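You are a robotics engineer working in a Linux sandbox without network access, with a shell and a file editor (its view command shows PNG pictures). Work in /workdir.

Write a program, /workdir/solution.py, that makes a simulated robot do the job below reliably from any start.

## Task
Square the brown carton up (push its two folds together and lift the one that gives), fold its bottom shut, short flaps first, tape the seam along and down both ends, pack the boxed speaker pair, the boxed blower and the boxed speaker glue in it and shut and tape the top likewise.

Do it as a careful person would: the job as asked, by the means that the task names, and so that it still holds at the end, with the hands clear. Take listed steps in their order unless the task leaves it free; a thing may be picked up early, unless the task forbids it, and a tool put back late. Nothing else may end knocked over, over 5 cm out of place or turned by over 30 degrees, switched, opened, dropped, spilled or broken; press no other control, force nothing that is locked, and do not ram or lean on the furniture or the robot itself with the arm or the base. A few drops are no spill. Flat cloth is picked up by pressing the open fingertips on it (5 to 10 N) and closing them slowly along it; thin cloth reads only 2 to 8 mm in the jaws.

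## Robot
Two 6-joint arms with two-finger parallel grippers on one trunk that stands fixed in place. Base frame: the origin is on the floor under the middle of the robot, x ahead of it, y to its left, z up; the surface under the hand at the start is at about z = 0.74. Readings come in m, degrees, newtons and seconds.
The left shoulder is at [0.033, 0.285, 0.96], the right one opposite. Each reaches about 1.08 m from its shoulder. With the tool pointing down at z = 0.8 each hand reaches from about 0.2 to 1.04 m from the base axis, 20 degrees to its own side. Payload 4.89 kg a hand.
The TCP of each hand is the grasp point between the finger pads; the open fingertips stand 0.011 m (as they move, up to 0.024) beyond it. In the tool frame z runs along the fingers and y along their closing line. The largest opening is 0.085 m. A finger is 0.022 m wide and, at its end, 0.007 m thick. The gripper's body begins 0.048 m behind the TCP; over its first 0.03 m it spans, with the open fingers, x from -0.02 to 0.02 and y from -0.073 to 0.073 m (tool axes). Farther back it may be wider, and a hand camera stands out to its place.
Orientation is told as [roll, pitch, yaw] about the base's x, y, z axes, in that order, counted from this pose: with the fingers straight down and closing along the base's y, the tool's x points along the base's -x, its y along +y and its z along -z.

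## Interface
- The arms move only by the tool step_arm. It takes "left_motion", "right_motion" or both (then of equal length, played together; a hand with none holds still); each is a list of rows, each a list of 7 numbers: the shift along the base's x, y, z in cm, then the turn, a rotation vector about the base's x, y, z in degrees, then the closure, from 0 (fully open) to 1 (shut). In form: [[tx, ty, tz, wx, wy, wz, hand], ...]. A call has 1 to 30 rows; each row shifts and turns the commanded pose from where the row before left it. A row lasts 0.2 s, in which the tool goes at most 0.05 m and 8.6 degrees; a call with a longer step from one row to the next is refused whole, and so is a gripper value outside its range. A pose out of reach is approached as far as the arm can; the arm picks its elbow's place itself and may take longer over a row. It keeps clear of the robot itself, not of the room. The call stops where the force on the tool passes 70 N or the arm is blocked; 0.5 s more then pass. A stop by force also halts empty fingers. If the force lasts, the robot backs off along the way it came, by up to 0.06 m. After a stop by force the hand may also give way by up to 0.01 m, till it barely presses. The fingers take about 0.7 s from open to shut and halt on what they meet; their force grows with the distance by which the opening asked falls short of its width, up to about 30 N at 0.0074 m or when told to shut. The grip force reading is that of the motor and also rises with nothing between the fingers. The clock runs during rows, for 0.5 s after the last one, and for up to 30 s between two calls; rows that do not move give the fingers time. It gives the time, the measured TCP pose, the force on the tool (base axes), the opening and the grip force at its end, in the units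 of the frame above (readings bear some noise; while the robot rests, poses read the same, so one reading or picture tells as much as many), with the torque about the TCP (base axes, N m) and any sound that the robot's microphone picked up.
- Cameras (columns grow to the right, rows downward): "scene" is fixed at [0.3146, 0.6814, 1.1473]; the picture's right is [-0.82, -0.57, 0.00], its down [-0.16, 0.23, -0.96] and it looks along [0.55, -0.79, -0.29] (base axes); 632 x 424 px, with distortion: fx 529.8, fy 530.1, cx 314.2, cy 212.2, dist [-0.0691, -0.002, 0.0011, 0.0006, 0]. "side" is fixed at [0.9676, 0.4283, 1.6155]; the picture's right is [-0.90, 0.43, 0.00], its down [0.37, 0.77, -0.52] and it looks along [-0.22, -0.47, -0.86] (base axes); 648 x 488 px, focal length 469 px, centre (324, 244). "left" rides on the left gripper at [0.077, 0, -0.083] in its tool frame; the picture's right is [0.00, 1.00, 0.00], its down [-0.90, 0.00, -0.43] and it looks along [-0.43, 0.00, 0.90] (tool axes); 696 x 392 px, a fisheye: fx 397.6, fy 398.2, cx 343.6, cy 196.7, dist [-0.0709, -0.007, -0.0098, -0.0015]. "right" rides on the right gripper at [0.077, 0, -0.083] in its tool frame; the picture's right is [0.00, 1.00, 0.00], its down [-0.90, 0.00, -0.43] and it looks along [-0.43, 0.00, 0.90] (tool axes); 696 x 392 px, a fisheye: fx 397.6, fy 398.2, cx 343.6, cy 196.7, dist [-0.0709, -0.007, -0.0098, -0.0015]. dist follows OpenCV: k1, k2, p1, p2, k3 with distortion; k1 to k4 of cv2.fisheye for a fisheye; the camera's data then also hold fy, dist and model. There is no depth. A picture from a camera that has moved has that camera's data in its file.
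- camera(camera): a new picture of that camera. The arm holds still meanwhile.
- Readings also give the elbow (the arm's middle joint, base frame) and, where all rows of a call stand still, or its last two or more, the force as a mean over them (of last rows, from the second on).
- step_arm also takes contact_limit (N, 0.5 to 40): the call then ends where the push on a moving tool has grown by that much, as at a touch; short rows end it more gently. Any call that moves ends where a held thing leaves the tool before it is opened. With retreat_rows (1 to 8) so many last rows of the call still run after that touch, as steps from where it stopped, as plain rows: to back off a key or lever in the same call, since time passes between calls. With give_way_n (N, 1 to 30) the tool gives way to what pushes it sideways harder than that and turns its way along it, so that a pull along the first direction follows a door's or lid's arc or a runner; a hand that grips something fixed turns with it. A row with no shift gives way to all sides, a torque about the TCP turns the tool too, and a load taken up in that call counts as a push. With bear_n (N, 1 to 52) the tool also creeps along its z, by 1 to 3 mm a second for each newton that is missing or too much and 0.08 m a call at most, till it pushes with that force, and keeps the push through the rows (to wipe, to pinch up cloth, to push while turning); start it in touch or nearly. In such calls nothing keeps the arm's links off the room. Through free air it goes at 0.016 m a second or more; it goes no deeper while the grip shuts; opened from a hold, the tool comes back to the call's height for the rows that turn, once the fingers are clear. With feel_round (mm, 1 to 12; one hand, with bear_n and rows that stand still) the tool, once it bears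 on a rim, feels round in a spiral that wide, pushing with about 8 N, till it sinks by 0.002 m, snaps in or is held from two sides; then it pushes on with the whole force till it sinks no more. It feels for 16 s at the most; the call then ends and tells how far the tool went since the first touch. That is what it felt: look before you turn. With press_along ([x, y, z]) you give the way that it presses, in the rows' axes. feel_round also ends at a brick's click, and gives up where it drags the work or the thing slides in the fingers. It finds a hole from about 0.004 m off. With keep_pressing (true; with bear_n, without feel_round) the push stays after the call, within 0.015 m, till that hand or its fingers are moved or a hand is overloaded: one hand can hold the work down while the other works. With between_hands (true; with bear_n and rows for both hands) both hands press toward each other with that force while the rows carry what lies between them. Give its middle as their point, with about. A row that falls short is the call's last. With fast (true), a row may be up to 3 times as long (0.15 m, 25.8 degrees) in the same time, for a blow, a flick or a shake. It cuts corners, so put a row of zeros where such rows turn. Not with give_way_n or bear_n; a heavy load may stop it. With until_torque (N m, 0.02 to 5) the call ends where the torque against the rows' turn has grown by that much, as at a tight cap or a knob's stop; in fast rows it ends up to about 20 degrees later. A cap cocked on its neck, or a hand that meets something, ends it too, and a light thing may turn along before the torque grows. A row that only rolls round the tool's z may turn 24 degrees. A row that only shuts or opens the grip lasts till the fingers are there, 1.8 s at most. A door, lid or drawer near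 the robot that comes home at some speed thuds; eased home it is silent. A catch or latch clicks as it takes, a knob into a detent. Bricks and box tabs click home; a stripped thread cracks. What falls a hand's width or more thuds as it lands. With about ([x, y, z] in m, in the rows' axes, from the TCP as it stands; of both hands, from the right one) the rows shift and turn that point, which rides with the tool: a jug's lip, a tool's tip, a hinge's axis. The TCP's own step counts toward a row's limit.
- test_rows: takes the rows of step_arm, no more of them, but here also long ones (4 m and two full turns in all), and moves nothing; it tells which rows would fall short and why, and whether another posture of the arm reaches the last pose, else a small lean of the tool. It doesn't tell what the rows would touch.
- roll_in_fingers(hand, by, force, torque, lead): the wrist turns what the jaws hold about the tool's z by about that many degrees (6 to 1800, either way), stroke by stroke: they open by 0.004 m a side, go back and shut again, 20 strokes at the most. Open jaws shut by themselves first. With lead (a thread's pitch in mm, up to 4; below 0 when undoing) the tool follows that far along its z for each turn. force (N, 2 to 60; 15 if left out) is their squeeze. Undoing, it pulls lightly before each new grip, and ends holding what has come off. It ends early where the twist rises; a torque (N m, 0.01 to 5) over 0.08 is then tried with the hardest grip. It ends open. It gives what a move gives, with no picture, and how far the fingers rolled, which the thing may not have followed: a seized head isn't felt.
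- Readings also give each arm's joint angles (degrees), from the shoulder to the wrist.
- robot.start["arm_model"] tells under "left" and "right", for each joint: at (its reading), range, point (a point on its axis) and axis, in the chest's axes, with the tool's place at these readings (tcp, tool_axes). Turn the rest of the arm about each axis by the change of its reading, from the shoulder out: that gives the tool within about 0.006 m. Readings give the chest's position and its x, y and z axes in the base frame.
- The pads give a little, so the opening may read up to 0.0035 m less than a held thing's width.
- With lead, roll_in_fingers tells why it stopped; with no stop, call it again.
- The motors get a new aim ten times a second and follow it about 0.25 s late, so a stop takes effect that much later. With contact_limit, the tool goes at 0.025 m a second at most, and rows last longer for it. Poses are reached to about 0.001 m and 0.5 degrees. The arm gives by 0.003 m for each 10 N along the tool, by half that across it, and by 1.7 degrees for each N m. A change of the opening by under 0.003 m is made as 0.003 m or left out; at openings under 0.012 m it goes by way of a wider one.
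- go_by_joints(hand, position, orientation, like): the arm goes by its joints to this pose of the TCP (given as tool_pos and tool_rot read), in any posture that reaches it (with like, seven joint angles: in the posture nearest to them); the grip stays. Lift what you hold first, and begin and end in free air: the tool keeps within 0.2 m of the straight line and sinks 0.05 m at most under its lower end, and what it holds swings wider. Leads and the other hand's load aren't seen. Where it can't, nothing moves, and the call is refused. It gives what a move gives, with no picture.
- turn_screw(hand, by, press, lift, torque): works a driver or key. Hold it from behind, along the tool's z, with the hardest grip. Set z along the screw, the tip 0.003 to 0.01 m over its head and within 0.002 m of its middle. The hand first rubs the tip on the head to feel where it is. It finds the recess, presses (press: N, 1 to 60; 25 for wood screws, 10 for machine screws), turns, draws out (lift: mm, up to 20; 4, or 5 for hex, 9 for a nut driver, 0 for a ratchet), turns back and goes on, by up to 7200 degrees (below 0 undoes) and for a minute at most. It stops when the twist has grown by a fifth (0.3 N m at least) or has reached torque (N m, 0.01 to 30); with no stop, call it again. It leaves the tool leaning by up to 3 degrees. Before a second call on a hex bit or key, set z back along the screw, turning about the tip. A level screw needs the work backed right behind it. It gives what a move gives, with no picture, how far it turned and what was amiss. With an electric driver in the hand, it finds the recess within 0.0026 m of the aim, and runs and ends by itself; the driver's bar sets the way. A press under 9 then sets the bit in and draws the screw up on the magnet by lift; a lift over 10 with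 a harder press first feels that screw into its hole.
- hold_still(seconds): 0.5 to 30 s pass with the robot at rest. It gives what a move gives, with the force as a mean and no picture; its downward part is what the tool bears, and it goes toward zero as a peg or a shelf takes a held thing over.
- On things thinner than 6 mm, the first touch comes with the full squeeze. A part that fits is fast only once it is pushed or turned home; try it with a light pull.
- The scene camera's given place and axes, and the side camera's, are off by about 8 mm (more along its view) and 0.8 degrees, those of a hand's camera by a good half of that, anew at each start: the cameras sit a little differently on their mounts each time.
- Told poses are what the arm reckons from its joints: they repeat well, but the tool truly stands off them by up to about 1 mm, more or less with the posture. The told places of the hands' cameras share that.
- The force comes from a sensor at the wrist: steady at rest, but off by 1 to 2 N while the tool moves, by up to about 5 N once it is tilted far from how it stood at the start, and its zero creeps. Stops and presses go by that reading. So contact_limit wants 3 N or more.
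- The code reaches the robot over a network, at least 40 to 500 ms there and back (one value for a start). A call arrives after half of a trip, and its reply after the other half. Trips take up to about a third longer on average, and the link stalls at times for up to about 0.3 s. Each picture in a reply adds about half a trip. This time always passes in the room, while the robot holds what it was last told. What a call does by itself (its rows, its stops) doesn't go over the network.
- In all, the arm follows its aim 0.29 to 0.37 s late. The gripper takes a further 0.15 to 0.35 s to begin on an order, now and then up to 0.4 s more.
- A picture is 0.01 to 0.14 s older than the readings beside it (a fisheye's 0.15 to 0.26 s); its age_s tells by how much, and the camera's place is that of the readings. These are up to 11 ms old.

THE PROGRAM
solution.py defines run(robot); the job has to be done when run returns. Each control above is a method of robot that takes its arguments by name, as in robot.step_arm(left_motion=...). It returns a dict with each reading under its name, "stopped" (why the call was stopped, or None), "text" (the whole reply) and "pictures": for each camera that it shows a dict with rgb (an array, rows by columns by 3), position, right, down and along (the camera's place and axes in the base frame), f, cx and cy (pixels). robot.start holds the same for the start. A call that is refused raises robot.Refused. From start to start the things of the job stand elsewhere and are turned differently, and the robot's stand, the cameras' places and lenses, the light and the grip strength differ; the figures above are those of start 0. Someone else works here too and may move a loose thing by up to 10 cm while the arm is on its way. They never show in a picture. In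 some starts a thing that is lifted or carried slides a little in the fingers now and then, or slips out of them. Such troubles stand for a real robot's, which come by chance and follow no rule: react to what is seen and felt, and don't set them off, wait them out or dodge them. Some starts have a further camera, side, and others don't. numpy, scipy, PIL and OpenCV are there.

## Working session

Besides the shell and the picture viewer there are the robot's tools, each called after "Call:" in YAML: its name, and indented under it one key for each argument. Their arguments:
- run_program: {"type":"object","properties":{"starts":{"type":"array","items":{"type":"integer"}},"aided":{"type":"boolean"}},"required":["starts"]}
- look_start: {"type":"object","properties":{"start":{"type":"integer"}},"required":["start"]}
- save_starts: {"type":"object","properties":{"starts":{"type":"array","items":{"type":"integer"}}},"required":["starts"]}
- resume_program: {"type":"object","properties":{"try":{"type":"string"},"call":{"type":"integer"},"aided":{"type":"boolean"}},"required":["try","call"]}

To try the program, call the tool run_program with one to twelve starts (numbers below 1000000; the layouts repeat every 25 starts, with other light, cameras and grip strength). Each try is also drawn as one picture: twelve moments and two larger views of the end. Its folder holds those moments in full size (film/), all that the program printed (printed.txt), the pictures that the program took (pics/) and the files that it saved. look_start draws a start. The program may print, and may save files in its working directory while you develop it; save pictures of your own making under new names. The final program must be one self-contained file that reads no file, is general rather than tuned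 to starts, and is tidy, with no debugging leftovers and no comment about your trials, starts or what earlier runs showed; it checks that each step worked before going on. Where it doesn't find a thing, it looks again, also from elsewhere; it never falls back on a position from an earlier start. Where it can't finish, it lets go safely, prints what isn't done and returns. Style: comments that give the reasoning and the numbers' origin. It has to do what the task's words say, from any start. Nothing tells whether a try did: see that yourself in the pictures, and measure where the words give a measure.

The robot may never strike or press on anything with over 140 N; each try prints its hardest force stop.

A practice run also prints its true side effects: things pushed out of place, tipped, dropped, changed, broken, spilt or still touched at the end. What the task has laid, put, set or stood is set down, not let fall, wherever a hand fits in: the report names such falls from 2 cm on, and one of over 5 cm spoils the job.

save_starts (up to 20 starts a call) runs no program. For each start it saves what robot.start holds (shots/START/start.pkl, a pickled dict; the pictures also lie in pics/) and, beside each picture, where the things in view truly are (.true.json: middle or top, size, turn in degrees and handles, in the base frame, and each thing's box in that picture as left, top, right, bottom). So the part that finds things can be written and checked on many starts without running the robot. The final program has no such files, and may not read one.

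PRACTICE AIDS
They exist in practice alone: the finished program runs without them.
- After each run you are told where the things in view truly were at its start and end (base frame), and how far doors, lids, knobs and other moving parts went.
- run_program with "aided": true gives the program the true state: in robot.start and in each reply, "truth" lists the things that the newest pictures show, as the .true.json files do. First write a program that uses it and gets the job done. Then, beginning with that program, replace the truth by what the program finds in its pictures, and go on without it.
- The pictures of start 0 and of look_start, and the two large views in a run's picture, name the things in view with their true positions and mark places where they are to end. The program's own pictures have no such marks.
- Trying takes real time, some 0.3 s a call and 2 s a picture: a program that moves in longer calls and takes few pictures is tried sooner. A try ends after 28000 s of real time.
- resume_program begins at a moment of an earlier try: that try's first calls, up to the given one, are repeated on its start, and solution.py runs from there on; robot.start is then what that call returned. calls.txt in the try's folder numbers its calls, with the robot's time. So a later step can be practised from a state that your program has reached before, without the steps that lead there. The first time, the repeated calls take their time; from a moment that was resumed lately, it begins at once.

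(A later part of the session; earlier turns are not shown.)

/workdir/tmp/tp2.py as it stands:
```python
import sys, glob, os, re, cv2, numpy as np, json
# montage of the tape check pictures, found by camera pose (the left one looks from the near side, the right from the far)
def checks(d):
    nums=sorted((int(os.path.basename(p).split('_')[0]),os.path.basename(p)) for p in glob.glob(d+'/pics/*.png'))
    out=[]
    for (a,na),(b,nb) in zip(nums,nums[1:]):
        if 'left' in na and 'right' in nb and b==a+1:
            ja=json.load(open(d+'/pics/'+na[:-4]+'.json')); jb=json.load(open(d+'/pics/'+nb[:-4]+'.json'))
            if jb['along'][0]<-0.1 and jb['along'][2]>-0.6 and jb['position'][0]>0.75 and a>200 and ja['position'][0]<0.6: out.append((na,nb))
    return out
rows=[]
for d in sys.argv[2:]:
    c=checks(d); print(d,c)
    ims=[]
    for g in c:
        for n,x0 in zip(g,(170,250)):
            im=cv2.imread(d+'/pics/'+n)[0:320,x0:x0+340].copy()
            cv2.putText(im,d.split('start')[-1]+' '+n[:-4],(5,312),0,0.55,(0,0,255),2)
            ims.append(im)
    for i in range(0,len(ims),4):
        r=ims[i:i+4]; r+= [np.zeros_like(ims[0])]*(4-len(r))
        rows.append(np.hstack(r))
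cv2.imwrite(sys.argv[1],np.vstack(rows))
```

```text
truly, parts that move: brown carton back bottom flap turns from 90 (shut) to 0 (open) degrees: 0 at the start, -0.4 to 90.5 on the way, 90 at the end; brown carton right bottom flap turns from 90 (shut) to 0 (open) degrees: -0 at the start, -0 to 99.2 on the way, 89.7 at the end; brown carton back wall turns from 90 (shut) to 0 (open) degrees: 178 at the start, 45 to 178 on the way, 92.4 at the end; brown carton right wall turns from 90 (shut) to 0 (open) degrees: 2 at the start, 2 to 135 on the way, 87.6 at the end; brown carton right top flap turns from 90 (shut) to 0 (open) degrees: -0 at the start, -0 to 164.4 on the way, 90.7 at the end; brown carton back top flap turns from 90 (shut) to 0 (open) degrees: 0 at the start, 0 to 90.4 on the way, 90.3 at the end; brown carton front bottom flap turns from 90 (shut) to 0 (open) degrees: 0 at the start, 0 to 90.3 on the way, 90 at the end; brown carton left bottom flap turns from 90 (shut) to 0 (open) degrees: 0 at the start, 0 to 167.8 on the way, 89.7 at the end

start 135: the program ran to its end; ended at 1129 s after 613 calls; force stops 0; side effects: none; picture: runs/091_start135/film.png
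truly, at the start (base frame, m): brown carton middle [0.84, -0.265, 0.742], turned -90.0 degrees; boxed speaker pair middle [1.034, 0.076, 0.755], turned 88.0 degrees; brown carton inside top [0.796, -0.266, 0.818], turned -90.0 degrees; boxed blower middle [0.878, -0.032, 0.755], turned -148.0 degrees; boxed speaker glue middle [0.762, -0.08, 0.758], turned -115.0 degrees; brown carton back bottom flap middle [0.753, -0.416, 0.751], turned to 0.0 degrees (shut 90.0, open 0.0); brown carton right bottom flap middle [0.757, -0.451, 0.744], turned to -0.0 degrees (shut 90.0, open 0.0); brown carton front bottom flap middle [0.752, -0.266, 0.742], turned to 0.0 degrees (shut 90.0, open 0.0); brown carton back wall middle [0.842, -0.415, 0.751], turned to 178.0 degrees (shut 90.0, open 0.0); brown carton left bottom flap middle [0.755, -0.231, 0.748], turned to 0.0 degrees (shut 90.0, open 0.0); brown carton left wall middle [0.84, -0.23, 0.748], turned to 2.0 degrees (shut 90.0, open 0.0); brown carton back top flap middle [0.93, -0.414, 0.751], turned to 0.0 degrees (shut 90.0, open 0.0); brown carton front top flap middle [0.929, -0.265, 0.742], turned to 0.0 degrees (shut 90.0, open 0.0); brown carton left top flap middle [0.925, -0.23, 0.748], turned to 0.0 degrees (shut 90.0, open 0.0); red tape gun middle [0.863, -0.679, 0.769], turned 12.0 degrees
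truly, at the end (base frame, m): brown carton middle [0.709, -0.139, 0.792], turned 157.0 degrees; boxed speaker pair middle [0.751, -0.073, 0.762], turned 157.0 degrees; brown carton inside top [0.739, -0.068, 0.748], turned 157.0 degrees; boxed blower middle [0.739, -0.069, 0.792], turned 158.0 degrees; boxed speaker glue middle [0.805, -0.095, 0.795], turned -113.0 degrees; brown carton right top flap middle [0.668, -0.037, 0.837], turned to 93.4 degrees (shut 90.0, open 0.0); brown carton right wall middle [0.633, -0.024, 0.792], turned to 87.4 degrees (shut 90.0, open 0.0); brown carton back top flap middle [0.748, -0.03, 0.843], turned to 90.3 degrees (shut 90.0, open 0.0); brown carton front top flap middle [0.724, -0.104, 0.843], turned to 90.1 degrees (shut 90.0, open 0.0); brown carton back wall middle [0.762, 0.005, 0.792], turned to 92.6 degrees (shut 90.0, open 0.0); brown carton left top flap middle [0.803, -0.097, 0.839], turned to 90.0 degrees (shut 90.0, open 0.0); brown carton back bottom flap middle [0.748, -0.03, 0.742], turned to 90.0 degrees (shut 90.0, open 0.0); brown carton front bottom flap middle [0.724, -0.104, 0.742], turned to 90.0 degrees (shut 90.0, open 0.0); brown carton left wall middle [0.839, -0.11, 0.792], turned to 87.4 degrees (shut 90.0, open 0.0); brown carton left bottom flap middle [0.803, -0.097, 0.745], turned to 89.7 degrees (shut 90.0, open 0.0)
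truly, parts that move: brown carton back bottom flap turns from 90 (shut) to 0 (open) degrees: 0 at the start, -0.5 to 90.5 on the way, 90 at the end; brown carton right bottom flap turns from 90 (shut) to 0 (open) degrees: -0 at the start, -0 to 96.3 on the way, 89.7 at the end; brown carton front bottom flap turns from 90 (shut) to 0 (open) degrees: 0 at the start, -0.7 to 90.3 on the way, 90 at the end; brown carton back wall turns from 90 (shut) to 0 (open) degrees: 178 at the start, 45 to 178 on the way, 92.6 at the end; brown carton left bottom flap turns from 90 (shut) to 0 (open) degrees: 0 at the start, 0 to 169.4 on the way, 89.7 at the end; brown carton left wall turns from 90 (shut) to 0 (open) degrees: 2 at the start, 2 to 135 on the way, 87.4 at the end; brown carton back top flap turns from 90 (shut) to 0 (open) degrees: 0 at the start, 0 to 90.4 on the way, 90.3 at the end; brown carton front top flap turns from 90 (shut) to 0 (open) degrees: 0 at the start, -0.4 to 90.3 on the way, 90.1 at the end
Trouble: what was being set down met something on the way
Trouble: the tape has parted too soon

start 136: the program ran to its end; ended at 997 s after 553 calls; force stops 0; side effects: none; picture: runs/091_start136/film.png
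truly, at the start (base frame, m): brown carton middle [0.868, -0.165, 0.742], turned -99.0 degrees; boxed speaker pair middle [0.875, 0.128, 0.755], turned -100.0 degrees; brown carton inside top [0.824, -0.158, 0.818], turned -99.0 degrees; boxed blower middle [0.731, 0.139, 0.755], turned 72.0 degrees; boxed speaker glue middle [0.697, -0.009, 0.758], turned 5.0 degrees; brown carton back bottom flap middle [0.757, -0.299, 0.751], turned to 0.0 degrees (shut 90.0, open 0.0); brown carton right bottom flap middle [0.756, -0.335, 0.744], turned to -0.0 degrees (shut 90.0, open 0.0); brown carton back wall middle [0.845, -0.313, 0.751], turned to 178.0 degrees (shut 90.0, open 0.0); brown carton front bottom flap middle [0.78, -0.151, 0.742], turned to 0.0 degrees (shut 90.0, open 0.0)
truly, at the end (base frame, m): brown carton middle [0.671, -0.138, 0.792], turned 157.0 degrees; boxed speaker pair middle [0.716, -0.072, 0.762], turned -23.0 degrees; brown carton inside top [0.701, -0.067, 0.748], turned 157.0 degrees; boxed blower middle [0.702, -0.067, 0.792], turned 157.0 degrees; boxed speaker glue middle [0.767, -0.095, 0.795], turned -23.0 degrees; brown carton right top flap middle [0.631, -0.036, 0.839], turned to 90.7 degrees (shut 90.0, open 0.0); brown carton right wall middle [0.595, -0.022, 0.792], turned to 87.4 degrees (shut 90.0, open 0.0); brown carton back top flap middle [0.71, -0.029, 0.843], turned to 90.3 degrees (shut 90.0, open 0.0); brown carton front top flap middle [0.686, -0.103, 0.843], turned to 90.2 degrees (shut 90.0, open 0.0); brown carton back wall middle [0.725, 0.006, 0.792], turned to 92.6 degrees (shut 90.0, open 0.0); brown carton left top flap middle [0.765, -0.096, 0.839], turned to 90.0 degrees (shut 90.0, open 0.0); brown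 carton back bottom flap middle [0.71, -0.029, 0.742], turned to 90.0 degrees (shut 90.0, open 0.0); brown carton front bottom flap middle [0.686, -0.103, 0.742], turned to 90.0 degrees (shut 90.0, open 0.0); brown carton left wall middle [0.801, -0.11, 0.792], turned to 87.4 degrees (shut 90.0, open 0.0); brown carton left bottom flap middle [0.765, -0.096, 0.745], turned to 89.7 degrees (shut 90.0, open 0.0)
truly, parts that move: brown carton back bottom flap turns from 90 (shut) to 0 (open) degrees: 0 at the start, -1.1 to 90.5 on the way, 90 at the end; brown carton right bottom flap turns from 90 (shut) to 0 (open) degrees: -0 at the start, -0 to 97.7 on the way, 89.7 at the end; brown carton back wall turns from 90 (shut) to 0 (open) degrees: 178 at the start, 45 to 178 on the way, 92.6 at the end; brown carton front bottom flap turns from 90 (shut) to 0 (open) degrees: 0 at the start, -1.5 to 90.3 on the way, 90 at the end; brown carton back top flap turns from 90 (shut) to 0 (open) degrees: 0 at the start, -0.2 to 90.3 on the way, 90.3 at the end; brown carton right wall turns from 90 (shut) to 0 (open) degrees: 2 at the start, 2 to 135 on the way, 87.4 at the end; brown carton left bottom flap turns from 90 (shut) to 0 (open) degrees: 0 at the start, 0 to 167.6 on the way, 89.7 at the end; brown carton left wall turns from 90 (shut) to 0 (open) degrees: 2 at the start, 2 to 135 on the way, 87.4 at the end

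start 137: the program ran to its end; ended at 1221 s after 542 calls; force stops 0; side effects: none; picture: runs/091_start137/film.png
truly, at the start (base frame, m): brown carton middle [0.808, -0.202, 0.742], turned -79.0 degrees; boxed speaker pair middle [0.749, -0.03, 0.755], turned 180.0 degrees; brown carton inside top [0.764, -0.21, 0.818], turned -79.0 degrees; boxed blower middle [0.903, 0.062, 0.755], turned -156.0 degrees; boxed speaker glue middle [0.869, -0.039, 0.758], turned -95.0 degrees; brown carton back bottom flap middle [0.748, -0.366, 0.751], turned to 0.0 degrees (shut 90.0, open 0.0); brown carton right bottom flap middle [0.759, -0.4, 0.744], turned to -0.0 degrees (shut 90.0, open 0.0); brown carton front bottom flap middle [0.721, -0.219, 0.742], turned to 0.0 degrees (shut 90.0, open 0.0); brown carton left bottom flap middle [0.718, -0.183, 0.748], turned to 0.0 degrees (shut 90.0, open 0.0); brown carton back wall middle [0.836, -0.349, 0.751], turned to 178.0 degrees (shut 90.0, open 0.0); brown carton right wall middle [0.842, -0.384, 0.744], turned to 2.0 degrees (shut 90.0, open 0.0); brown carton left wall middle [0.801, -0.168, 0.748], turned to 2.0 degrees (shut 90.0, open 0.0); brown carton back top flap middle [0.923, -0.333, 0.751], turned to 0.0 degrees (shut 90.0, open 0.0); brown carton right top flap middle [0.926, -0.368, 0.744], turned to -0.0 degrees (shut 90.0, open 0.0); brown carton front top flap middle [0.895, -0.186, 0.742], turned to 0.0 degrees (shut 90.0, open 0.0); brown carton left top flap middle [0.885, -0.152, 0.748], turned to 0.0 degrees (shut 90.0, open 0.0)
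truly, at the end (base frame, m): brown carton middle [0.706, -0.137, 0.792], turned 157.0 degrees; boxed speaker pair middle [0.75, -0.072, 0.762], turned 157.0 degrees; brown carton inside top [0.736, -0.066, 0.748], turned 157.0 degrees; boxed blower middle [0.737, -0.067, 0.792], turned 156.0 degrees; boxed speaker glue middle [0.8, -0.095, 0.795], turned -113.0 degrees; brown carton right top flap middle [0.666, -0.035, 0.837], turned to 93.4 degrees (shut 90.0, open 0.0); brown carton right wall middle [0.63, -0.021, 0.792], turned to 87.5 degrees (shut 90.0, open 0.0); brown carton back top flap middle [0.746, -0.028, 0.843], turned to 90.3 degrees (shut 90.0, open 0.0); brown carton front top flap middle [0.721, -0.102, 0.843], turned to 90.2 degrees (shut 90.0, open 0.0); brown carton back wall middle [0.761, 0.007, 0.792], turned to 92.5 degrees (shut 90.0, open 0.0); brown carton right bottom flap middle [0.666, -0.035, 0.745], turned to 89.7 degrees (shut 90.0, open 0.0); brown carton left top flap middle [0.801, -0.095, 0.839], turned to 90.0 degrees (shut 90.0, open 0.0); brown carton back bottom flap middle [0.746, -0.028, 0.742], turned to 90.0 degrees (shut 90.0, open 0.0); brown carton front bottom flap middle [0.721, -0.102, 0.742], turned to 90.0 degrees (shut 90.0, open 0.0); brown carton left wall middle [0.836, -0.109, 0.792], turned to 87.5 degrees (shut 90.0, open 0.0); brown carton left bottom flap middle [0.801, -0.095, 0.745], turned to 89.7 degrees (shut 90.0, open 0.0)
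truly, parts that move: brown carton back bottom flap turns from 90 (shut) to 0 (open) degrees: 0 at the start, -1.1 to 90.5 on the way, 90 at the end; brown carton right bottom flap turns from 90 (shut) to 0 (open) degrees: -0 at the start, -0 to 99.4 on the way, 89.7 at the end; brown carton front bottom flap turns from 90 (shut) to 0 (open) degrees: 0 at the start, -1.5 to 90.3 on the way, 90 at the end; brown carton left bottom flap turns from 90 (shut) to 0 (open) degrees: 0 at the start, 0 to 165.5 on the way, 89.7 at the end; brown carton back wall turns from 90 (shut) to 0 (open) degrees: 178 at the start, 45 to 178 on the way, 92.5 at the end; brown carton right wall turns from 90 (shut) to 0 (open) degrees: 2 at the start, 2 to 135 on the way, 87.5 at the end; brown carton left wall turns from 90 (shut) to 0 (open) degrees: 2 at the start, 2 to 135 on the way, 87.5 at the end; brown carton back top flap turns from 90 (shut) to 0 (open) degrees: 0 at the start, 0 to 90.4 on the way, 90.3 at the end

start 138: the program ran to its end; ended at 1066 s after 576 calls; force stops 0; side effects: none; picture: runs/091_start138/film.png
truly, at the start (base frame, m): brown carton middle [0.864, -0.118, 0.742], turned -123.0 degrees; boxed speaker pair middle [0.707, 0.127, 0.755], turned 3.0 degrees; brown carton inside top [0.827, -0.093, 0.818], turned -123.0 degrees; boxed blower middle [0.909, 0.116, 0.755], turned 96.0 degrees; boxed speaker glue middle [0.7, 0.013, 0.758], turned 72.0 degrees; brown carton right bottom flap middle [0.691, -0.225, 0.744], turned to -0.0 degrees (shut 90.0, open 0.0); brown carton back bottom flap middle [0.707, -0.194, 0.751], turned to 0.0 degrees (shut 90.0, open 0.0); brown carton back wall middle [0.781, -0.243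, 0.751], turned to 178.0 degrees (shut 90.0, open 0.0); brown carton back top flap middle [0.856, -0.292, 0.751], turned to 0.0 degrees (shut 90.0, open 0.0); brown carton front bottom flap middle [0.79, -0.069, 0.742], turned to 0.0 degrees (shut 90.0, open 0.0); brown carton left bottom flap middle [0.813, -0.041, 0.748], turned to 0.0 degrees (shut 90.0, open 0.0); brown carton left wall middle [0.883, -0.088, 0.748], turned to 2.0 degrees (shut 90.0, open 0.0); brown carton front top flap middle [0.938, -0.166, 0.742], turned to 0.0 degrees (shut 90.0, open 0.0); brown carton left top flap middle [0.954, -0.135, 0.748], turned to 0.0 degrees (shut 90.0, open 0.0)
truly, at the end (base frame, m): brown carton middle [0.669, -0.137, 0.792], turned 157.0 degrees; boxed speaker pair middle [0.716, -0.072, 0.762], turned -23.0 degrees; brown carton inside top [0.699, -0.066, 0.748], turned 157.0 degrees; boxed blower middle [0.7, -0.066, 0.792], turned 157.0 degrees; boxed speaker glue middle [0.766, -0.094, 0.795], turned 67.0 degrees; brown carton right top flap middle [0.628, -0.035, 0.839], turned to 90.0 degrees (shut 90.0, open 0.0); brown carton back top flap middle [0.708, -0.028, 0.843], turned to 90.3 degrees (shut 90.0, open 0.0); brown carton right wall middle [0.593, -0.021, 0.792], turned to 87.5 degrees (shut 90.0, open 0.0); brown carton front top flap middle [0.684, -0.102, 0.843], turned to 90.1 degrees (shut 90.0, open 0.0); brown carton back wall middle [0.723, 0.007, 0.792], turned to 92.5 degrees (shut 90.0, open 0.0); brown carton left top flap middle [0.763, -0.095, 0.839], turned to 90.0 degrees (shut 90.0, open 0.0); brown carton back bottom flap middle [0.708, -0.028, 0.742], turned to 90.0 degrees (shut 90.0, open 0.0); brown carton front bottom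 flap middle [0.684, -0.102, 0.742], turned to 90.0 degrees (shut 90.0, open 0.0); brown carton left wall middle [0.799, -0.109, 0.792], turned to 87.5 degrees (shut 90.0, open 0.0); brown carton left bottom flap middle [0.763, -0.095, 0.745], turned to 89.7 degrees (shut 90.0, open 0.0)
truly, parts that move: brown carton right bottom flap turns from 90 (shut) to 0 (open) degrees: -0 at the start, -0 to 99.9 on the way, 89.7 at the end; brown carton back bottom flap turns from 90 (shut) to 0 (open) degrees: 0 at the start, -0.7 to 90.3 on the way, 90 at the end; brown carton back wall turns from 90 (shut) to 0 (open) degrees: 178 at the start, 45 to 178 on the way, 92.5 at the end; brown carton back top flap turns from 90 (shut) to 0 (open) degrees: 0 at the start, 0 to 90.3 on the way, 90.3 at the end; brown carton front bottom flap turns from 90 (shut) to 0 (open) degrees: 0 at the start, -1.4 to 90.3 on the way, 90 at the end; brown carton left bottom flap turns from 90 (shut) to 0 (open) degrees: 0 at the start, 0 to 161.1 on the way, 89.7 at the end; brown carton left wall turns from 90 (shut) to 0 (open) degrees: 2 at the start, 2 to 135 on the way, 87.5 at the end; brown carton front top flap turns from 90 (shut) to 0 (open) degrees: 0 at the start, 0 to 90.3 on the way, 90.1 at the end
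Trouble: the thing to slide is not under the finger

start 139: the program ran to its end; ended at 940 s after 541 calls; force stops 0; side effects: none; picture: runs/091_start139/film.png
truly, at the start (base frame, m): brown carton middle [0.777, -0.089, 0.742], turned -97.0 degrees; boxed speaker pair middle [0.946, 0.258, 0.755], turned -33.0 degrees; brown carton inside top [0.732, -0.084, 0.818], turned -97.0 degrees; boxed blower middle [0.923, 0.076, 0.755], turned -134.0 degrees; boxed speaker glue middle [0.666, 0.205, 0.758], turned 80.0 degrees; brown carton back bottom flap middle [0.671, -0.228, 0.751], turned to 0.0 degrees (shut 90.0, open 0.0); brown carton back wall middle [0.76, -0.238, 0.751], turned to 178.0 degrees (shut 90.0, open 0.0); brown carton back top flap middle [0.848, -0.248, 0.751], turned to 0.0 degrees (shut 90.0, open 0.0); red tape gun middle [0.843, -0.444, 0.769], turned 20.0 degrees; brown carton front bottom flap middle [0.688, -0.079, 0.742], turned to 0.0 degrees (shut 90.0, open 0.0); brown carton left bottom flap middle [0.696, -0.045, 0.748], turned to 0.0 degrees (shut 90.0, open 0.0); brown carton left wall middle [0.781, -0.054, 0.748], turned to 2.0 degrees (shut 90.0, open 0.0); brown carton front top flap middle [0.865, -0.099, 0.742], turned to 0.0 degrees (shut 90.0, open 0.0)
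truly, at the end (base frame, m): brown carton middle [0.673, -0.14, 0.792], turned 156.0 degrees; boxed speaker pair middle [0.719, -0.076, 0.762], turned -24.0 degrees; brown carton inside top [0.704, -0.07, 0.748], turned 156.0 degrees; boxed blower middle [0.704, -0.07, 0.792], turned 156.0 degrees; boxed speaker glue middle [0.77, -0.1, 0.795], turned 67.0 degrees; brown carton right top flap middle [0.634, -0.037, 0.839], turned to 90.9 degrees (shut 90.0, open 0.0); brown carton right wall middle [0.599, -0.023, 0.792], turned to 87.5 degrees (shut 90.0, open 0.0); brown carton back top flap middle [0.714, -0.032, 0.843], turned to 90.3 degrees (shut 90.0, open 0.0); brown carton front top flap middle [0.688, -0.105, 0.843], turned to 90.1 degrees (shut 90.0, open 0.0); brown carton back wall middle [0.729, 0.003, 0.792], turned to 92.5 degrees (shut 90.0, open 0.0); brown carton left top flap middle [0.768, -0.1, 0.839], turned to 90.0 degrees (shut 90.0, open 0.0); brown carton back bottom flap middle [0.714, -0.032, 0.742], turned to 90.0 degrees (shut 90.0, open 0.0); brown carton front bottom flap middle [0.688, -0.105, 0.742], turned to 90.0 degrees (shut 90.0, open 0.0); brown carton left wall middle [0.803, -0.114, 0.792], turned to 87.5 degrees (shut 90.0, open 0.0); brown carton left bottom flap middle [0.768, -0.1, 0.745], turned to 89.7 degrees (shut 90.0, open 0.0); red tape gun middle [0.843, -0.438, 0.769], turned 20.0 degrees
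truly, parts that move: brown carton back bottom flap turns from 90 (shut) to 0 (open) degrees: 0 at the start, -0.9 to 90.4 on the way, 90 at the end; brown carton back wall turns from 90 (shut) to 0 (open) degrees: 178 at the start, 45 to 178 on the way, 92.5 at the end; brown carton back top flap turns from 90 (shut) to 0 (open) degrees: 0 at the start, -0.2 to 90.4 on the way, 90.3 at the end; brown carton front bottom flap turns from 90 (shut) to 0 (open) degrees: 0 at the start, -1.5 to 90.3 on the way, 90 at the end; brown carton left bottom flap turns from 90 (shut) to 0 (open) degrees: 0 at the start, 0 to 163.6 on the way, 89.7 at the end; brown carton left wall turns from 90 (shut) to 0 (open) degrees: 2 at the start, 2 to 135 on the way, 87.5 at the end; brown carton front top flap turns from 90 (shut) to 0 (open) degrees: 0 at the start, 0 to 90.3 on the way, 90.1 at the end; brown carton left top flap turns from 90 (shut) to 0 (open) degrees: 0 at the start, 0 to 96.9 on the way, 90 at the end

start 140: the program ran to its end; ended at 1210 s after 634 calls; force stops 0; side effects: none; picture: runs/091_start140/film.png
truly, at the start (base frame, m): brown carton middle [0.806, -0.23, 0.742], turned -70.0 degrees; boxed speaker pair middle [0.879, 0.196, 0.755], turned -34.0 degrees; brown carton inside top [0.764, -0.245, 0.818], turned -70.0 degrees; boxed blower middle [0.714, 0.029, 0.755], turned -89.0 degrees; boxed speaker glue middle [0.866, 0.059, 0.758], turned -107.0 degrees; brown carton front bottom flap middle [0.722, -0.26, 0.742], turned to 0.0 degrees (shut 90.0, open 0.0); brown carton left bottom flap middle [0.714, -0.225, 0.748], turned to 0.0 degrees (shut 90.0, open 0.0); brown carton back bottom flap middle [0.773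, -0.401, 0.751], turned to 0.0 degrees (shut 90.0, open 0.0); brown carton left wall middle [0.794, -0.197, 0.748], turned to 2.0 degrees (shut 90.0, open 0.0); brown carton back wall middle [0.856, -0.371, 0.751], turned to 178.0 degrees (shut 90.0, open 0.0)
truly, at the end (base frame, m): brown carton middle [0.707, -0.138, 0.792], turned 157.0 degrees; boxed speaker pair middle [0.751, -0.073, 0.762], turned -23.0 degrees; brown carton inside top [0.737, -0.067, 0.748], turned 157.0 degrees; boxed blower middle [0.737, -0.068, 0.792], turned -23.0 degrees; boxed speaker glue middle [0.803, -0.094, 0.795], turned -113.0 degrees; brown carton right top flap middle [0.667, -0.035, 0.839], turned to 90.0 degrees (shut 90.0, open 0.0); brown carton right wall middle [0.631, -0.022, 0.792], turned to 87.5 degrees (shut 90.0, open 0.0); brown carton back top flap middle [0.747, -0.029, 0.843], turned to 90.3 degrees (shut 90.0, open 0.0); brown carton front top flap middle [0.722, -0.103, 0.843], turned to 90.2 degrees (shut 90.0, open 0.0); brown carton back wall middle [0.762, 0.006, 0.792], turned to 92.5 degrees (shut 90.0, open 0.0); brown carton left top flap middle [0.801, -0.096, 0.839], turned to 90.0 degrees (shut 90.0, open 0.0); brown carton back bottom flap middle [0.747, -0.029, 0.742], turned to 90.0 degrees (shut 90.0, open 0.0); brown carton front bottom flap middle [0.722, -0.103, 0.742], turned to 90.0 degrees (shut 90.0, open 0.0); brown carton left wall middle [0.837, -0.11, 0.792], turned to 87.5 degrees (shut 90.0, open 0.0); brown carton left bottom flap middle [0.801, -0.096, 0.745], turned to 89.7 degrees (shut 90.0, open 0.0)
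truly, parts that move: brown carton front bottom flap turns from 90 (shut) to 0 (open) degrees: 0 at the start, -1.5 to 90.3 on the way, 90 at the end; brown carton left bottom flap turns from 90 (shut) to 0 (open) degrees: 0 at the start, -0.1 to 165.4 on the way, 89.7 at the end; brown carton back bottom flap turns from 90 (shut) to 0 (open) degrees: 0 at the start, -0.9 to 90.4 on the way, 90 at the end; brown carton left wall turns from 90 (shut) to 0 (open) degrees: 2 at the start, 2 to 135 on the way, 87.5 at the end; brown carton back wall turns from 90 (shut) to 0 (open) degrees: 178 at the start, 45 to 178 on the way, 92.5 at the end; brown carton back top flap turns from 90 (shut) to 0 (open) degrees: 0 at the start, 0 to 90.3 on the way, 90.3 at the end; brown carton left top flap turns from 90 (shut) to 0 (open) degrees: 0 at the start, 0 to 96.1 on the way, 90 at the end; brown carton front top flap turns from 90 (shut) to 0 (open) degrees: 0 at the start, 0 to 90.3 on the way, 90.2 at the end
Trouble: the tape has parted too soon
No tape yet on the seam and the near end

start 141: the program ran to its end; ended at 1138 s after 564 calls; force stops 0; side effects: none; picture: runs/091_start141/film.png
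truly, at the start (base frame, m): brown carton middle [0.837, -0.169, 0.742], turned -71.0 degrees; boxed speaker pair middle [0.901, 0.224, 0.755], turned -165.0 degrees; brown carton inside top [0.795, -0.183, 0.818], turned -71.0 degrees; boxed blower middle [0.92, 0.055, 0.755], turned 114.0 degrees; boxed speaker glue middle [0.721, 0.075, 0.758], turned -150.0 degrees; brown carton back bottom flap middle [0.802, -0.34, 0.751], turned to 0.0 degrees (shut 90.0, open 0.0); brown carton front bottom flap middle [0.753, -0.198, 0.742], turned to 0.0 degrees (shut 90.0, open 0.0); brown carton left bottom flap middle [0.745, -0.163, 0.748], turned to 0.0 degrees (shut 90.0, open 0.0); brown carton right bottom flap middle [0.817, -0.372, 0.744], turned to -0.0 degrees (shut 90.0, open 0.0); brown carton back wall middle [0.886, -0.311, 0.751], turned to 178.0 degrees (shut 90.0, open 0.0); brown carton left wall middle [0.826, -0.136, 0.748], turned to 2.0 degrees (shut 90.0, open 0.0)
truly, at the end (base frame, m): brown carton middle [0.705, -0.137, 0.792], turned 157.0 degrees; boxed speaker pair middle [0.749, -0.072, 0.762], turned 158.0 degrees; brown carton inside top [0.735, -0.066, 0.748], turned 157.0 degrees; boxed blower middle [0.735, -0.067, 0.792], turned 157.0 degrees; boxed speaker glue middle [0.801, -0.093, 0.795], turned -112.0 degrees; brown carton right top flap middle [0.664, -0.035, 0.839], turned to 90.0 degrees (shut 90.0, open 0.0); brown carton back top flap middle [0.743, -0.028, 0.843], turned to 90.3 degrees (shut 90.0, open 0.0); brown carton right wall middle [0.628, -0.022, 0.792], turned to 87.5 degrees (shut 90.0, open 0.0); brown carton front top flap middle [0.72, -0.102, 0.843], turned to 90.1 degrees (shut 90.0, open 0.0);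 brown carton back wall middle [0.758, 0.007, 0.792], turned to 92.5 degrees (shut 90.0, open 0.0); brown carton left top flap middle [0.799, -0.094, 0.839], turned to 90.0 degrees (shut 90.0, open 0.0); brown carton back bottom flap middle [0.743, -0.028, 0.742], turned to 90.0 degrees (shut 90.0, open 0.0); brown carton front bottom flap middle [0.72, -0.102, 0.742], turned to 90.0 degrees (shut 90.0, open 0.0); brown carton left wall middle [0.835, -0.108, 0.792], turned to 87.5 degrees (shut 90.0, open 0.0); brown carton left bottom flap middle [0.799, -0.094, 0.745], turned to 89.7 degrees (shut 90.0, open 0.0); red tape gun middle [0.855, -0.548, 0.769], turned 11.0 degrees
truly, parts that move: brown carton back bottom flap turns from 90 (shut) to 0 (open) degrees: 0 at the start, -0.7 to 90.4 on the way, 90 at the end; brown carton front bottom flap turns from 90 (shut) to 0 (open) degrees: 0 at the start, -1.5 to 90.3 on the way, 90 at the end; brown carton left bottom flap turns from 90 (shut) to 0 (open) degrees: 0 at the start, 0 to 163.1 on the way, 89.7 at the end; brown carton right bottom flap turns from 90 (shut) to 0 (open) degrees: -0 at the start, -0 to 100.4 on the way, 89.7 at the end; brown carton back wall turns from 90 (shut) to 0 (open) degrees: 178 at the start, 45 to 178 on the way, 92.5 at the end; brown carton left wall turns from 90 (shut) to 0 (open) degrees: 2 at the start, 2 to 135 on the way, 87.5 at the end; brown carton left top flap turns from 90 (shut) to 0 (open) degrees: 0 at the start, 0 to 97.5 on the way, 90 at the end; brown carton front top flap turns from 90 (shut) to 0 (open) degrees: 0 at the start, -0.1 to 90.3 on the way, 90.1 at the end
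Trouble: a finger came down on something at the speaker pair

start 142: the program ran to its end; ended at 1049 s after 593 calls; force stops 0; side effects: none; picture: runs/091_start142/film.png
truly, at the start (base frame, m): brown carton middle [0.788, -0.102, 0.742], turned -81.0 degrees; boxed speaker pair middle [1.016, 0.201, 0.755], turned -64.0 degrees; brown carton inside top [0.744, -0.109, 0.818], turned -81.0 degrees; boxed blower middle [0.703, 0.15, 0.755], turned -145.0 degrees; boxed speaker glue middle [0.861, 0.106, 0.758], turned 131.0 degrees; brown carton front bottom flap middle [0.7, -0.116, 0.742], turned to 0.0 degrees (shut 90.0, open 0.0); brown carton left bottom flap middle [0.699, -0.08, 0.748], turned to 0.0 degrees (shut 90.0, open 0.0); brown carton back bottom flap middle [0.723, -0.264, 0.751], turned to 0.0 degrees (shut 90.0, open 0.0); brown carton left wall middle [0.783, -0.067, 0.748], turned to 2.0 degrees (shut 90.0, open 0.0); brown carton back wall middle [0.811, -0.25, 0.751], turned to 178.0 degrees (shut 90.0, open 0.0)
truly, at the end (base frame, m): brown carton middle [0.668, -0.137, 0.792], turned 156.0 degrees; boxed speaker pair middle [0.712, -0.073, 0.762], turned -24.0 degrees; brown carton inside top [0.7, -0.067, 0.748], turned 156.0 degrees; boxed blower middle [0.701, -0.066, 0.792], turned 156.0 degrees; boxed speaker glue middle [0.764, -0.094, 0.795], turned 156.0 degrees; brown carton right top flap middle [0.63, -0.034, 0.839], turned to 90.0 degrees (shut 90.0, open 0.0); brown carton right wall middle [0.595, -0.02, 0.792], turned to 87.5 degrees (shut 90.0, open 0.0); brown carton back top flap middle [0.71, -0.029, 0.843], turned to 90.3 degrees (shut 90.0, open 0.0); brown carton front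 top flap middle [0.684, -0.102, 0.843], turned to 90.2 degrees (shut 90.0, open 0.0); brown carton back wall middle [0.725, 0.006, 0.792], turned to 92.5 degrees (shut 90.0, open 0.0); brown carton left top flap middle [0.764, -0.097, 0.839], turned to 90.0 degrees (shut 90.0, open 0.0); brown carton back bottom flap middle [0.71, -0.029, 0.742], turned to 90.0 degrees (shut 90.0, open 0.0); brown carton front bottom flap middle [0.684, -0.102, 0.742], turned to 90.0 degrees (shut 90.0, open 0.0); brown carton left wall middle [0.799, -0.111, 0.792], turned to 87.5 degrees (shut 90.0, open 0.0); brown carton left bottom flap middle [0.764, -0.097, 0.745], turned to 89.7 degrees (shut 90.0, open 0.0); red tape gun middle [0.849, -0.531, 0.769], turned 32.0 degrees
truly, parts that move: brown carton front bottom flap turns from 90 (shut) to 0 (open) degrees: 0 at the start, -1.5 to 90.3 on the way, 90 at the end; brown carton left bottom flap turns from 90 (shut) to 0 (open) degrees: 0 at the start, -0.2 to 163.5 on the way, 89.7 at the end; brown carton back bottom flap turns from 90 (shut) to 0 (open) degrees: 0 at the start, -0.8 to 90.3 on the way, 90 at the end; brown carton left wall turns from 90 (shut) to 0 (open) degrees: 2 at the start, 2 to 135 on the way, 87.5 at the end; brown carton back wall turns from 90 (shut) to 0 (open) degrees: 178 at the start, 45 to 178 on the way, 92.5 at the end; brown carton left top flap turns from 90 (shut) to 0 (open) degrees: 0 at the start, 0 to 97.1 on the way, 90 at the end; brown carton right bottom flap turns from 90 (shut) to 0 (open) degrees: -0 at the start, -0 to 98.6 on the way, 89.7 at the end; brown carton right wall turns from 90 (shut) to 0 (open) degrees: 2 at the start, 2 to 135 on the way, 87.5 at the end
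Trouble: what the right hand held has slipped out
Trouble: what the right hand held has slipped out
No tape yet on the seam and the near end and the far end

start 143: the program ran to its end; ended at 1069 s after 602 calls; force stops 0; side effects: none; picture: runs/091_start143/film.png
truly, at the start (base frame, m): brown carton middle [0.792, -0.155, 0.742], turned -85.0 degrees; boxed speaker pair middle [1.028, 0.123, 0.755], turned 28.0 degrees; brown carton inside top [0.747, -0.159, 0.818], turned -85.0 degrees; boxed blower middle [0.728, 0.027, 0.755], turned -149.0 degrees; boxed speaker glue middle [0.733, 0.129, 0.758], turned 33.0 degrees; brown carton back bottom flap middle [0.715, -0.312, 0.751], turned to 0.0 degrees (shut 90.0, open 0.0); brown carton right bottom flap middle [0.722, -0.346, 0.744], turned to -0.0 degrees (shut 90.0, open 0.0); brown carton front bottom flap middle [0.703, -0.162, 0.742], turned to 0.0 degrees (shut 90.0, open 0.0); brown carton back wall middle [0.804, -0.305, 0.751], turned to 178.0 degrees (shut 90.0, open 0.0); brown carton right wall middle [0.806, -0.34, 0.744], turned to 2.0 degrees (shut 90.0, open 0.0); brown carton left bottom flap middle [0.704, -0.127, 0.748], turned to 0.0 degrees (shut 90.0, open 0.0); brown carton left wall middle [0.789, -0.12, 0.748], turned to 2.0 degrees (shut 90.0, open 0.0); brown carton back top flap middle [0.892, -0.298, 0.751], turned to 0.0 degrees (shut 90.0, open 0.0); brown carton right top flap middle [0.891, -0.333, 0.744], turned to -0.0 degrees (shut 90.0, open 0.0); brown carton front top flap middle [0.88, -0.148, 0.742], turned to 0.0 degrees (shut 90.0, open 0.0); brown carton left top flap middle [0.874, -0.114, 0.748], turned to 0.0 degrees (shut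 90.0, open 0.0)
truly, at the end (base frame, m): brown carton middle [0.668, -0.137, 0.792], turned 155.0 degrees; boxed speaker pair middle [0.713, -0.073, 0.762], turned -24.0 degrees; brown carton inside top [0.7, -0.067, 0.748], turned 155.0 degrees; boxed blower middle [0.7, -0.067, 0.792], turned 156.0 degrees; boxed speaker glue middle [0.762, -0.095, 0.795], turned 66.0 degrees; brown carton right top flap middle [0.63, -0.034, 0.839], turned to 90.0 degrees (shut 90.0, open 0.0); brown carton right wall middle [0.595, -0.019, 0.792], turned to 87.5 degrees (shut 90.0, open 0.0); brown carton back top flap middle [0.71, -0.029, 0.843], turned to 90.3 degrees (shut 90.0, open 0.0); brown carton front top flap middle [0.684, -0.102, 0.843], turned to 90.1 degrees (shut 90.0, open 0.0); brown carton back wall middle [0.726, 0.005, 0.792], turned to 92.5 degrees (shut 90.0, open 0.0); brown carton right bottom flap middle [0.63, -0.034, 0.745], turned to 89.7 degrees (shut 90.0, open 0.0); brown carton left top flap middle [0.763, -0.098, 0.839], turned to 90.0 degrees (shut 90.0, open 0.0); brown carton back bottom flap middle [0.71, -0.029, 0.742], turned to 90.0 degrees (shut 90.0, open 0.0); brown carton front bottom flap middle [0.684, -0.102, 0.742], turned to 90.0 degrees (shut 90.0, open 0.0); brown carton left wall middle [0.799, -0.112, 0.792], turned to 87.5 degrees (shut 90.0, open 0.0); brown carton left bottom flap middle [0.763, -0.098, 0.745], turned to 89.7 degrees (shut 90.0, open 0.0)
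truly, parts that move: brown carton back bottom flap turns from 90 (shut) to 0 (open) degrees: 0 at the start, -1.3 to 90.4 on the way, 90 at the end; brown carton right bottom flap turns from 90 (shut) to 0 (open) degrees: -0 at the start, -0 to 99.1 on the way, 89.7 at the end; brown carton front bottom flap turns from 90 (shut) to 0 (open) degrees: 0 at the start, -1.5 to 90.3 on the way, 90 at the end; brown carton back wall turns from 90 (shut) to 0 (open) degrees: 178 at the start, 45 to 178 on the way, 92.5 at the end; brown carton right wall turns from 90 (shut) to 0 (open) degrees: 2 at the start, 2 to 135 on the way, 87.5 at the end; brown carton left bottom flap turns from 90 (shut) to 0 (open) degrees: 0 at the start, 0 to 163.7 on the way, 89.7 at the end; brown carton left wall turns from 90 (shut) to 0 (open) degrees: 2 at the start, 2 to 135 on the way, 87.5 at the end; brown carton back top flap turns from 90 (shut) to 0 (open) degrees: 0 at the start, -0.3 to 90.3 on the way, 90.3 at the end
Trouble: the speaker pair has slipped in the fingers
```

Call:
run_program:
  starts: [144,145,146]

```text
start 144: the program ran to its end; ended at 1158 s after 580 calls; force stops 0; side effects: none; picture: runs/092_start144/film.png
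truly, at the start (base frame, m): brown carton middle [0.76, -0.247, 0.742], turned -89.0 degrees; boxed speaker pair middle [0.999, 0.068, 0.755], turned 91.0 degrees; brown carton inside top [0.716, -0.248, 0.818], turned -89.0 degrees; boxed blower middle [0.749, 0.135, 0.755], turned 158.0 degrees; boxed speaker glue middle [0.791, -0.047, 0.758], turned -150.0 degrees; brown carton front bottom flap middle [0.671, -0.249, 0.742], turned to 0.0 degrees (shut 90.0, open 0.0); brown carton back bottom flap middle [0.673, -0.398, 0.751], turned to 0.0 degrees (shut 90.0, open 0.0); brown carton left bottom flap middle [0.675, -0.213, 0.748], turned to 0.0 degrees (shut 90.0, open 0.0); brown carton right bottom flap middle [0.678, -0.434, 0.744], turned to -0.0 degrees (shut 90.0, open 0.0); brown carton back wall middle [0.762, -0.397, 0.751], turned to 178.0 degrees (shut 90.0, open 0.0); brown carton left wall middle [0.76, -0.212, 0.748], turned to 2.0 degrees (shut 90.0, open 0.0); brown carton right wall middle [0.763, -0.433, 0.744], turned to 2.0 degrees (shut 90.0, open 0.0); brown carton left top flap middle [0.845, -0.211, 0.748], turned to 0.0 degrees (shut 90.0, open 0.0); brown carton front top flap middle [0.849, -0.246, 0.742], turned to 0.0 degrees (shut 90.0, open 0.0); brown carton back top flap middle [0.851, -0.396, 0.751], turned to 0.0 degrees (shut 90.0, open 0.0); brown carton right top flap middle [0.848, -0.431, 0.744], turned to -0.0 degrees (shut 90.0, open 0.0)
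truly, at the end (base frame, m): brown carton middle [0.707, -0.139, 0.792], turned 156.0 degrees; boxed speaker pair middle [0.751, -0.074, 0.762], turned 157.0 degrees; brown carton inside top [0.738, -0.069, 0.748], turned 156.0 degrees; boxed speaker glue middle [0.803, -0.096, 0.795], turned -113.0 degrees; brown carton right top flap middle [0.668, -0.036, 0.838], turned to 91.3 degrees (shut 90.0, open 0.0); brown carton right wall middle [0.632, -0.023, 0.792], turned to 87.5 degrees (shut 90.0, open 0.0); brown carton back top flap middle [0.747, -0.031, 0.843], turned to 90.3 degrees (shut 90.0, open 0.0); brown carton front top flap middle [0.722, -0.104, 0.843], turned to 90.2 degrees (shut 90.0, open 0.0); brown carton back wall middle [0.763, 0.004, 0.792], turned to 92.5 degrees (shut 90.0, open 0.0); brown carton right bottom flap middle [0.668, -0.036, 0.745], turned to 89.7 degrees (shut 90.0, open 0.0); brown carton left top flap middle [0.802, -0.098, 0.839], turned to 90.0 degrees (shut 90.0, open 0.0); brown carton back bottom flap middle [0.747, -0.031, 0.742], turned to 90.0 degrees (shut 90.0, open 0.0); brown carton front bottom flap middle [0.722, -0.104, 0.742], turned to 90.0 degrees (shut 90.0, open 0.0); brown carton left wall middle [0.837, -0.112, 0.792], turned to 87.5 degrees (shut 90.0, open 0.0); brown carton left bottom flap middle [0.802, -0.098, 0.745], turned to 89.7 degrees (shut 90.0, open 0.0)
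truly, parts that move: brown carton front bottom flap turns from 90 (shut) to 0 (open) degrees: 0 at the start, -1.5 to 90.3 on the way, 90 at the end; brown carton back bottom flap turns from 90 (shut) to 0 (open) degrees: 0 at the start, -1.1 to 90.5 on the way, 90 at the end; brown carton left bottom flap turns from 90 (shut) to 0 (open) degrees: 0 at the start, 0 to 164.4 on the way, 89.7 at the end; brown carton right bottom flap turns from 90 (shut) to 0 (open) degrees: -0 at the start, -0 to 98.9 on the way, 89.7 at the end; brown carton back wall turns from 90 (shut) to 0 (open) degrees: 178 at the start, 45 to 178 on the way, 92.5 at the end; brown carton left wall turns from 90 (shut) to 0 (open) degrees: 2 at the start, 2 to 135 on the way, 87.5 at the end; brown carton right wall turns from 90 (shut) to 0 (open) degrees: 2 at the start, 2 to 135 on the way, 87.5 at the end; brown carton left top flap turns from 90 (shut) to 0 (open) degrees: 0 at the start, 0 to 96.7 on the way, 90 at the end
Trouble: the speaker pair is not between the fingers

start 145: the program ran to its end; ended at 1138 s after 560 calls; force stops 0; side effects: none; picture: runs/092_start145/film.png
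truly, at the start (base frame, m): brown carton middle [0.83, -0.226, 0.742], turned -122.0 degrees; boxed speaker pair middle [0.946, -0.047, 0.755], turned -6.0 degrees; brown carton inside top [0.792, -0.202, 0.818], turned -122.0 degrees; boxed blower middle [0.797, -0.01, 0.755], turned -8.0 degrees; boxed speaker glue middle [0.667, -0.066, 0.758], turned -116.0 degrees; brown carton right bottom flap middle [0.66, -0.338, 0.744], turned to -0.0 degrees (shut 90.0, open 0.0); brown carton back bottom flap middle [0.675, -0.306, 0.751], turned to 0.0 degrees (shut 90.0, open 0.0); brown carton right wall middle [0.732, -0.383, 0.744], turned to 2.0 degrees (shut 90.0, open 0.0); brown carton back wall middle [0.751, -0.353, 0.751], turned to 178.0 degrees (shut 90.0, open 0.0); brown carton right top flap middle [0.804, -0.428, 0.744], turned to -0.0 degrees (shut 90.0, open 0.0); brown carton back top flap middle [0.826, -0.4, 0.751], turned to 0.0 degrees (shut 90.0, open 0.0); brown carton front bottom flap middle [0.754, -0.179, 0.742], turned to 0.0 degrees (shut 90.0, open 0.0); brown carton left bottom flap middle [0.776, -0.151, 0.748], turned to 0.0 degrees (shut 90.0, open 0.0); brown carton left wall middle [0.848, -0.196, 0.748], turned to 2.0 degrees (shut 90.0, open 0.0)
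truly, at the end (base frame, m): brown carton middle [0.669, -0.137, 0.792], turned 157.0 degrees; boxed speaker pair middle [0.714, -0.075, 0.762], turned -24.0 degrees; brown carton inside top [0.699, -0.067, 0.748], turned 157.0 degrees; boxed blower middle [0.7, -0.069, 0.792], turned -23.0 degrees; boxed speaker glue middle [0.765, -0.095, 0.795], turned -114.0 degrees; brown carton right top flap middle [0.629, -0.035, 0.839], turned to 90.9 degrees (shut 90.0, open 0.0); brown carton right wall middle [0.594, -0.021, 0.792], turned to 87.5 degrees (shut 90.0, open 0.0); brown carton back top flap middle [0.709, -0.029, 0.843], turned to 90.3 degrees (shut 90.0, open 0.0); brown carton front top flap middle [0.684, -0.102, 0.843], turned to 90.1 degrees (shut 90.0, open 0.0); brown carton back wall middle [0.724, 0.006, 0.792], turned to 92.5 degrees (shut 90.0, open 0.0); brown carton right bottom flap middle [0.629, -0.035, 0.745], turned to 89.7 degrees (shut 90.0, open 0.0); brown carton left top flap middle [0.764, -0.096, 0.839], turned to 90.0 degrees (shut 90.0, open 0.0); brown carton back bottom flap middle [0.709, -0.029, 0.742], turned to 90.0 degrees (shut 90.0, open 0.0); brown carton front bottom flap middle [0.684, -0.102, 0.742], turned to 90.0 degrees (shut 90.0, open 0.0); brown carton left wall middle [0.799, -0.11, 0.792], turned to 87.5 degrees (shut 90.0, open 0.0); brown carton left bottom flap middle [0.764, -0.096, 0.745], turned to 89.7 degrees (shut 90.0, open 0.0)
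truly, parts that move: brown carton right bottom flap turns from 90 (shut) to 0 (open) degrees: -0 at the start, -0.1 to 98.6 on the way, 89.7 at the end; brown carton back bottom flap turns from 90 (shut) to 0 (open) degrees: 0 at the start, -0.1 to 90.3 on the way, 90 at the end; brown carton right wall turns from 90 (shut) to 0 (open) degrees: 2 at the start, 2 to 135 on the way, 87.5 at the end; brown carton back wall turns from 90 (shut) to 0 (open) degrees: 178 at the start, 45 to 178 on the way, 92.5 at the end; brown carton right top flap turns from 90 (shut) to 0 (open) degrees: -0 at the start, -0 to 161.6 on the way, 90.9 at the end; brown carton back top flap turns from 90 (shut) to 0 (open) degrees: 0 at the start, 0 to 90.4 on the way, 90.3 at the end; brown carton front bottom flap turns from 90 (shut) to 0 (open) degrees: 0 at the start, -0.4 to 90.3 on the way, 90 at the end; brown carton left bottom flap turns from 90 (shut) to 0 (open) degrees: 0 at the start, 0 to 159.8 on the way, 89.7 at the end

start 146: the program ran to its end; ended at 1402 s after 678 calls; force stops 0; side effects: none; picture: runs/092_start146/film.png
truly, at the start (base frame, m): brown carton middle [0.829, -0.166, 0.742], turned -55.0 degrees; boxed speaker pair middle [0.808, 0.145, 0.755], turned -150.0 degrees; brown carton inside top [0.793, -0.192, 0.818], turned -55.0 degrees; boxed blower middle [0.708, 0.002, 0.755], turned 77.0 degrees; boxed speaker glue middle [0.524, 0.042, 0.758], turned 149.0 degrees; brown carton left bottom flap middle [0.74, -0.187, 0.748], turned to 0.0 degrees (shut 90.0, open 0.0); brown carton front bottom flap middle [0.757, -0.218, 0.742], turned to 0.0 degrees (shut 90.0, open 0.0); brown carton back bottom flap middle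 [0.844, -0.34, 0.751], turned to 0.0 degrees (shut 90.0, open 0.0); brown carton left wall middle [0.809, -0.138, 0.748], turned to 2.0 degrees (shut 90.0, open 0.0); brown carton right bottom flap middle [0.868, -0.366, 0.744], turned to -0.0 degrees (shut 90.0, open 0.0); brown carton back wall middle [0.916, -0.288, 0.751], turned to 178.0 degrees (shut 90.0, open 0.0)
truly, at the end (base frame, m): brown carton middle [0.677, -0.137, 0.792], turned 157.0 degrees; boxed speaker pair middle [0.722, -0.072, 0.762], turned 157.0 degrees; brown carton inside top [0.707, -0.066, 0.748], turned 157.0 degrees; boxed blower middle [0.711, -0.065, 0.792], turned 157.0 degrees; boxed speaker glue middle [0.772, -0.093, 0.795], turned 157.0 degrees; brown carton right top flap middle [0.637, -0.035, 0.839], turned to 90.8 degrees (shut 90.0, open 0.0); brown carton right wall middle [0.601, -0.021, 0.792], turned to 87.5 degrees (shut 90.0, open 0.0); brown carton back top flap middle [0.716, -0.028, 0.843], turned to 90.3 degrees (shut 90.0, open 0.0); brown carton front top flap middle [0.692, -0.102, 0.843], turned to 90.1 degrees (shut 90.0, open 0.0); brown carton back wall middle [0.731, 0.007, 0.792], turned to 92.5 degrees (shut 90.0, open 0.0); brown carton right bottom flap middle [0.637, -0.035, 0.745], turned to 89.7 degrees (shut 90.0, open 0.0); brown carton left top flap middle [0.772, -0.095, 0.839], turned to 90.0 degrees (shut 90.0, open 0.0); brown carton back bottom flap middle [0.716, -0.028, 0.742], turned to 90.0 degrees (shut 90.0, open 0.0); brown carton front bottom flap middle [0.692, -0.102, 0.742], turned to 90.0 degrees (shut 90.0, open 0.0); brown carton left wall middle [0.807, -0.108, 0.792], turned to 87.5 degrees (shut 90.0, open 0.0); brown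 carton left bottom flap middle [0.772, -0.095, 0.745], turned to 89.7 degrees (shut 90.0, open 0.0)
truly, parts that move: brown carton left bottom flap turns from 90 (shut) to 0 (open) degrees: 0 at the start, -0.1 to 162.2 on the way, 89.7 at the end; brown carton front bottom flap turns from 90 (shut) to 0 (open) degrees: 0 at the start, -1.5 to 90.3 on the way, 90 at the end; brown carton back bottom flap turns from 90 (shut) to 0 (open) degrees: 0 at the start, -1.2 to 90.3 on the way, 90 at the end; brown carton left wall turns from 90 (shut) to 0 (open) degrees: 2 at the start, 2 to 135 on the way, 87.5 at the end; brown carton right bottom flap turns from 90 (shut) to 0 (open) degrees: -0 at the start, -0.1 to 100.4 on the way, 89.7 at the end; brown carton back wall turns from 90 (shut) to 0 (open) degrees: 178 at the start, 45 to 178 on the way, 92.5 at the end; brown carton right wall turns from 90 (shut) to 0 (open) degrees: 2 at the start, 2 to 135 on the way, 87.5 at the end; brown carton left top flap turns from 90 (shut) to 0 (open) degrees: 0 at the start, 0 to 98.1 on the way, 90 at the end
Trouble: the thing to slide is not under the finger
Trouble: the tape has parted too soon
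```

```bash
cd /workdir; python tmp/tp2.py tmp/m1.png runs/091_start13[2-6] ; python tmp/tp2.py tmp/m2.png runs/091_start13[7-9] runs/091_start14[01];  python tmp/tp2.py tmp/m3.png runs/091_start14[23] runs/092_*
```

```text
runs/091_start132 [('320_left.png', '321_right.png'), ('592_left.png', '593_right.png')]
runs/091_start133 [('314_left.png', '315_right.png'), ('642_left.png', '643_right.png')]
runs/091_start134 [('332_left.png', '333_right.png'), ('604_left.png', '605_right.png')]
runs/091_start135 [('347_left.png', '348_right.png'), ('668_left.png', '669_right.png')]
runs/091_start136 [('338_left.png', '339_right.png'), ('607_left.png', '608_right.png')]
runs/091_start137 [('335_left.png', '336_right.png'), ('598_left.png', '599_right.png')]
runs/091_start138 [('353_left.png', '354_right.png'), ('631_left.png', '632_right.png')]
runs/091_start139 [('319_left.png', '320_right.png'), ('592_left.png', '593_right.png')]
runs/091_start140 [('336_left.png', '337_right.png'), ('596_left.png', '597_right.png'), ('692_left.png', '693_right.png')]
runs/091_start141 [('316_left.png', '317_right.png'), ('619_left.png', '620_right.png')]
runs/091_start142 [('335_left.png', '336_right.png'), ('548_left.png', '549_right.png'), ('645_left.png', '646_right.png')]
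runs/091_start143 [('323_left.png', '324_right.png'), ('655_left.png', '656_right.png')]
runs/092_start144 [('334_left.png', '335_right.png'), ('635_left.png', '636_right.png')]
runs/092_start145 [('348_left.png', '349_right.png'), ('616_left.png', '617_right.png')]
runs/092_start146 [('427_left.png', '428_right.png'), ('739_left.png', '740_right.png')]
```

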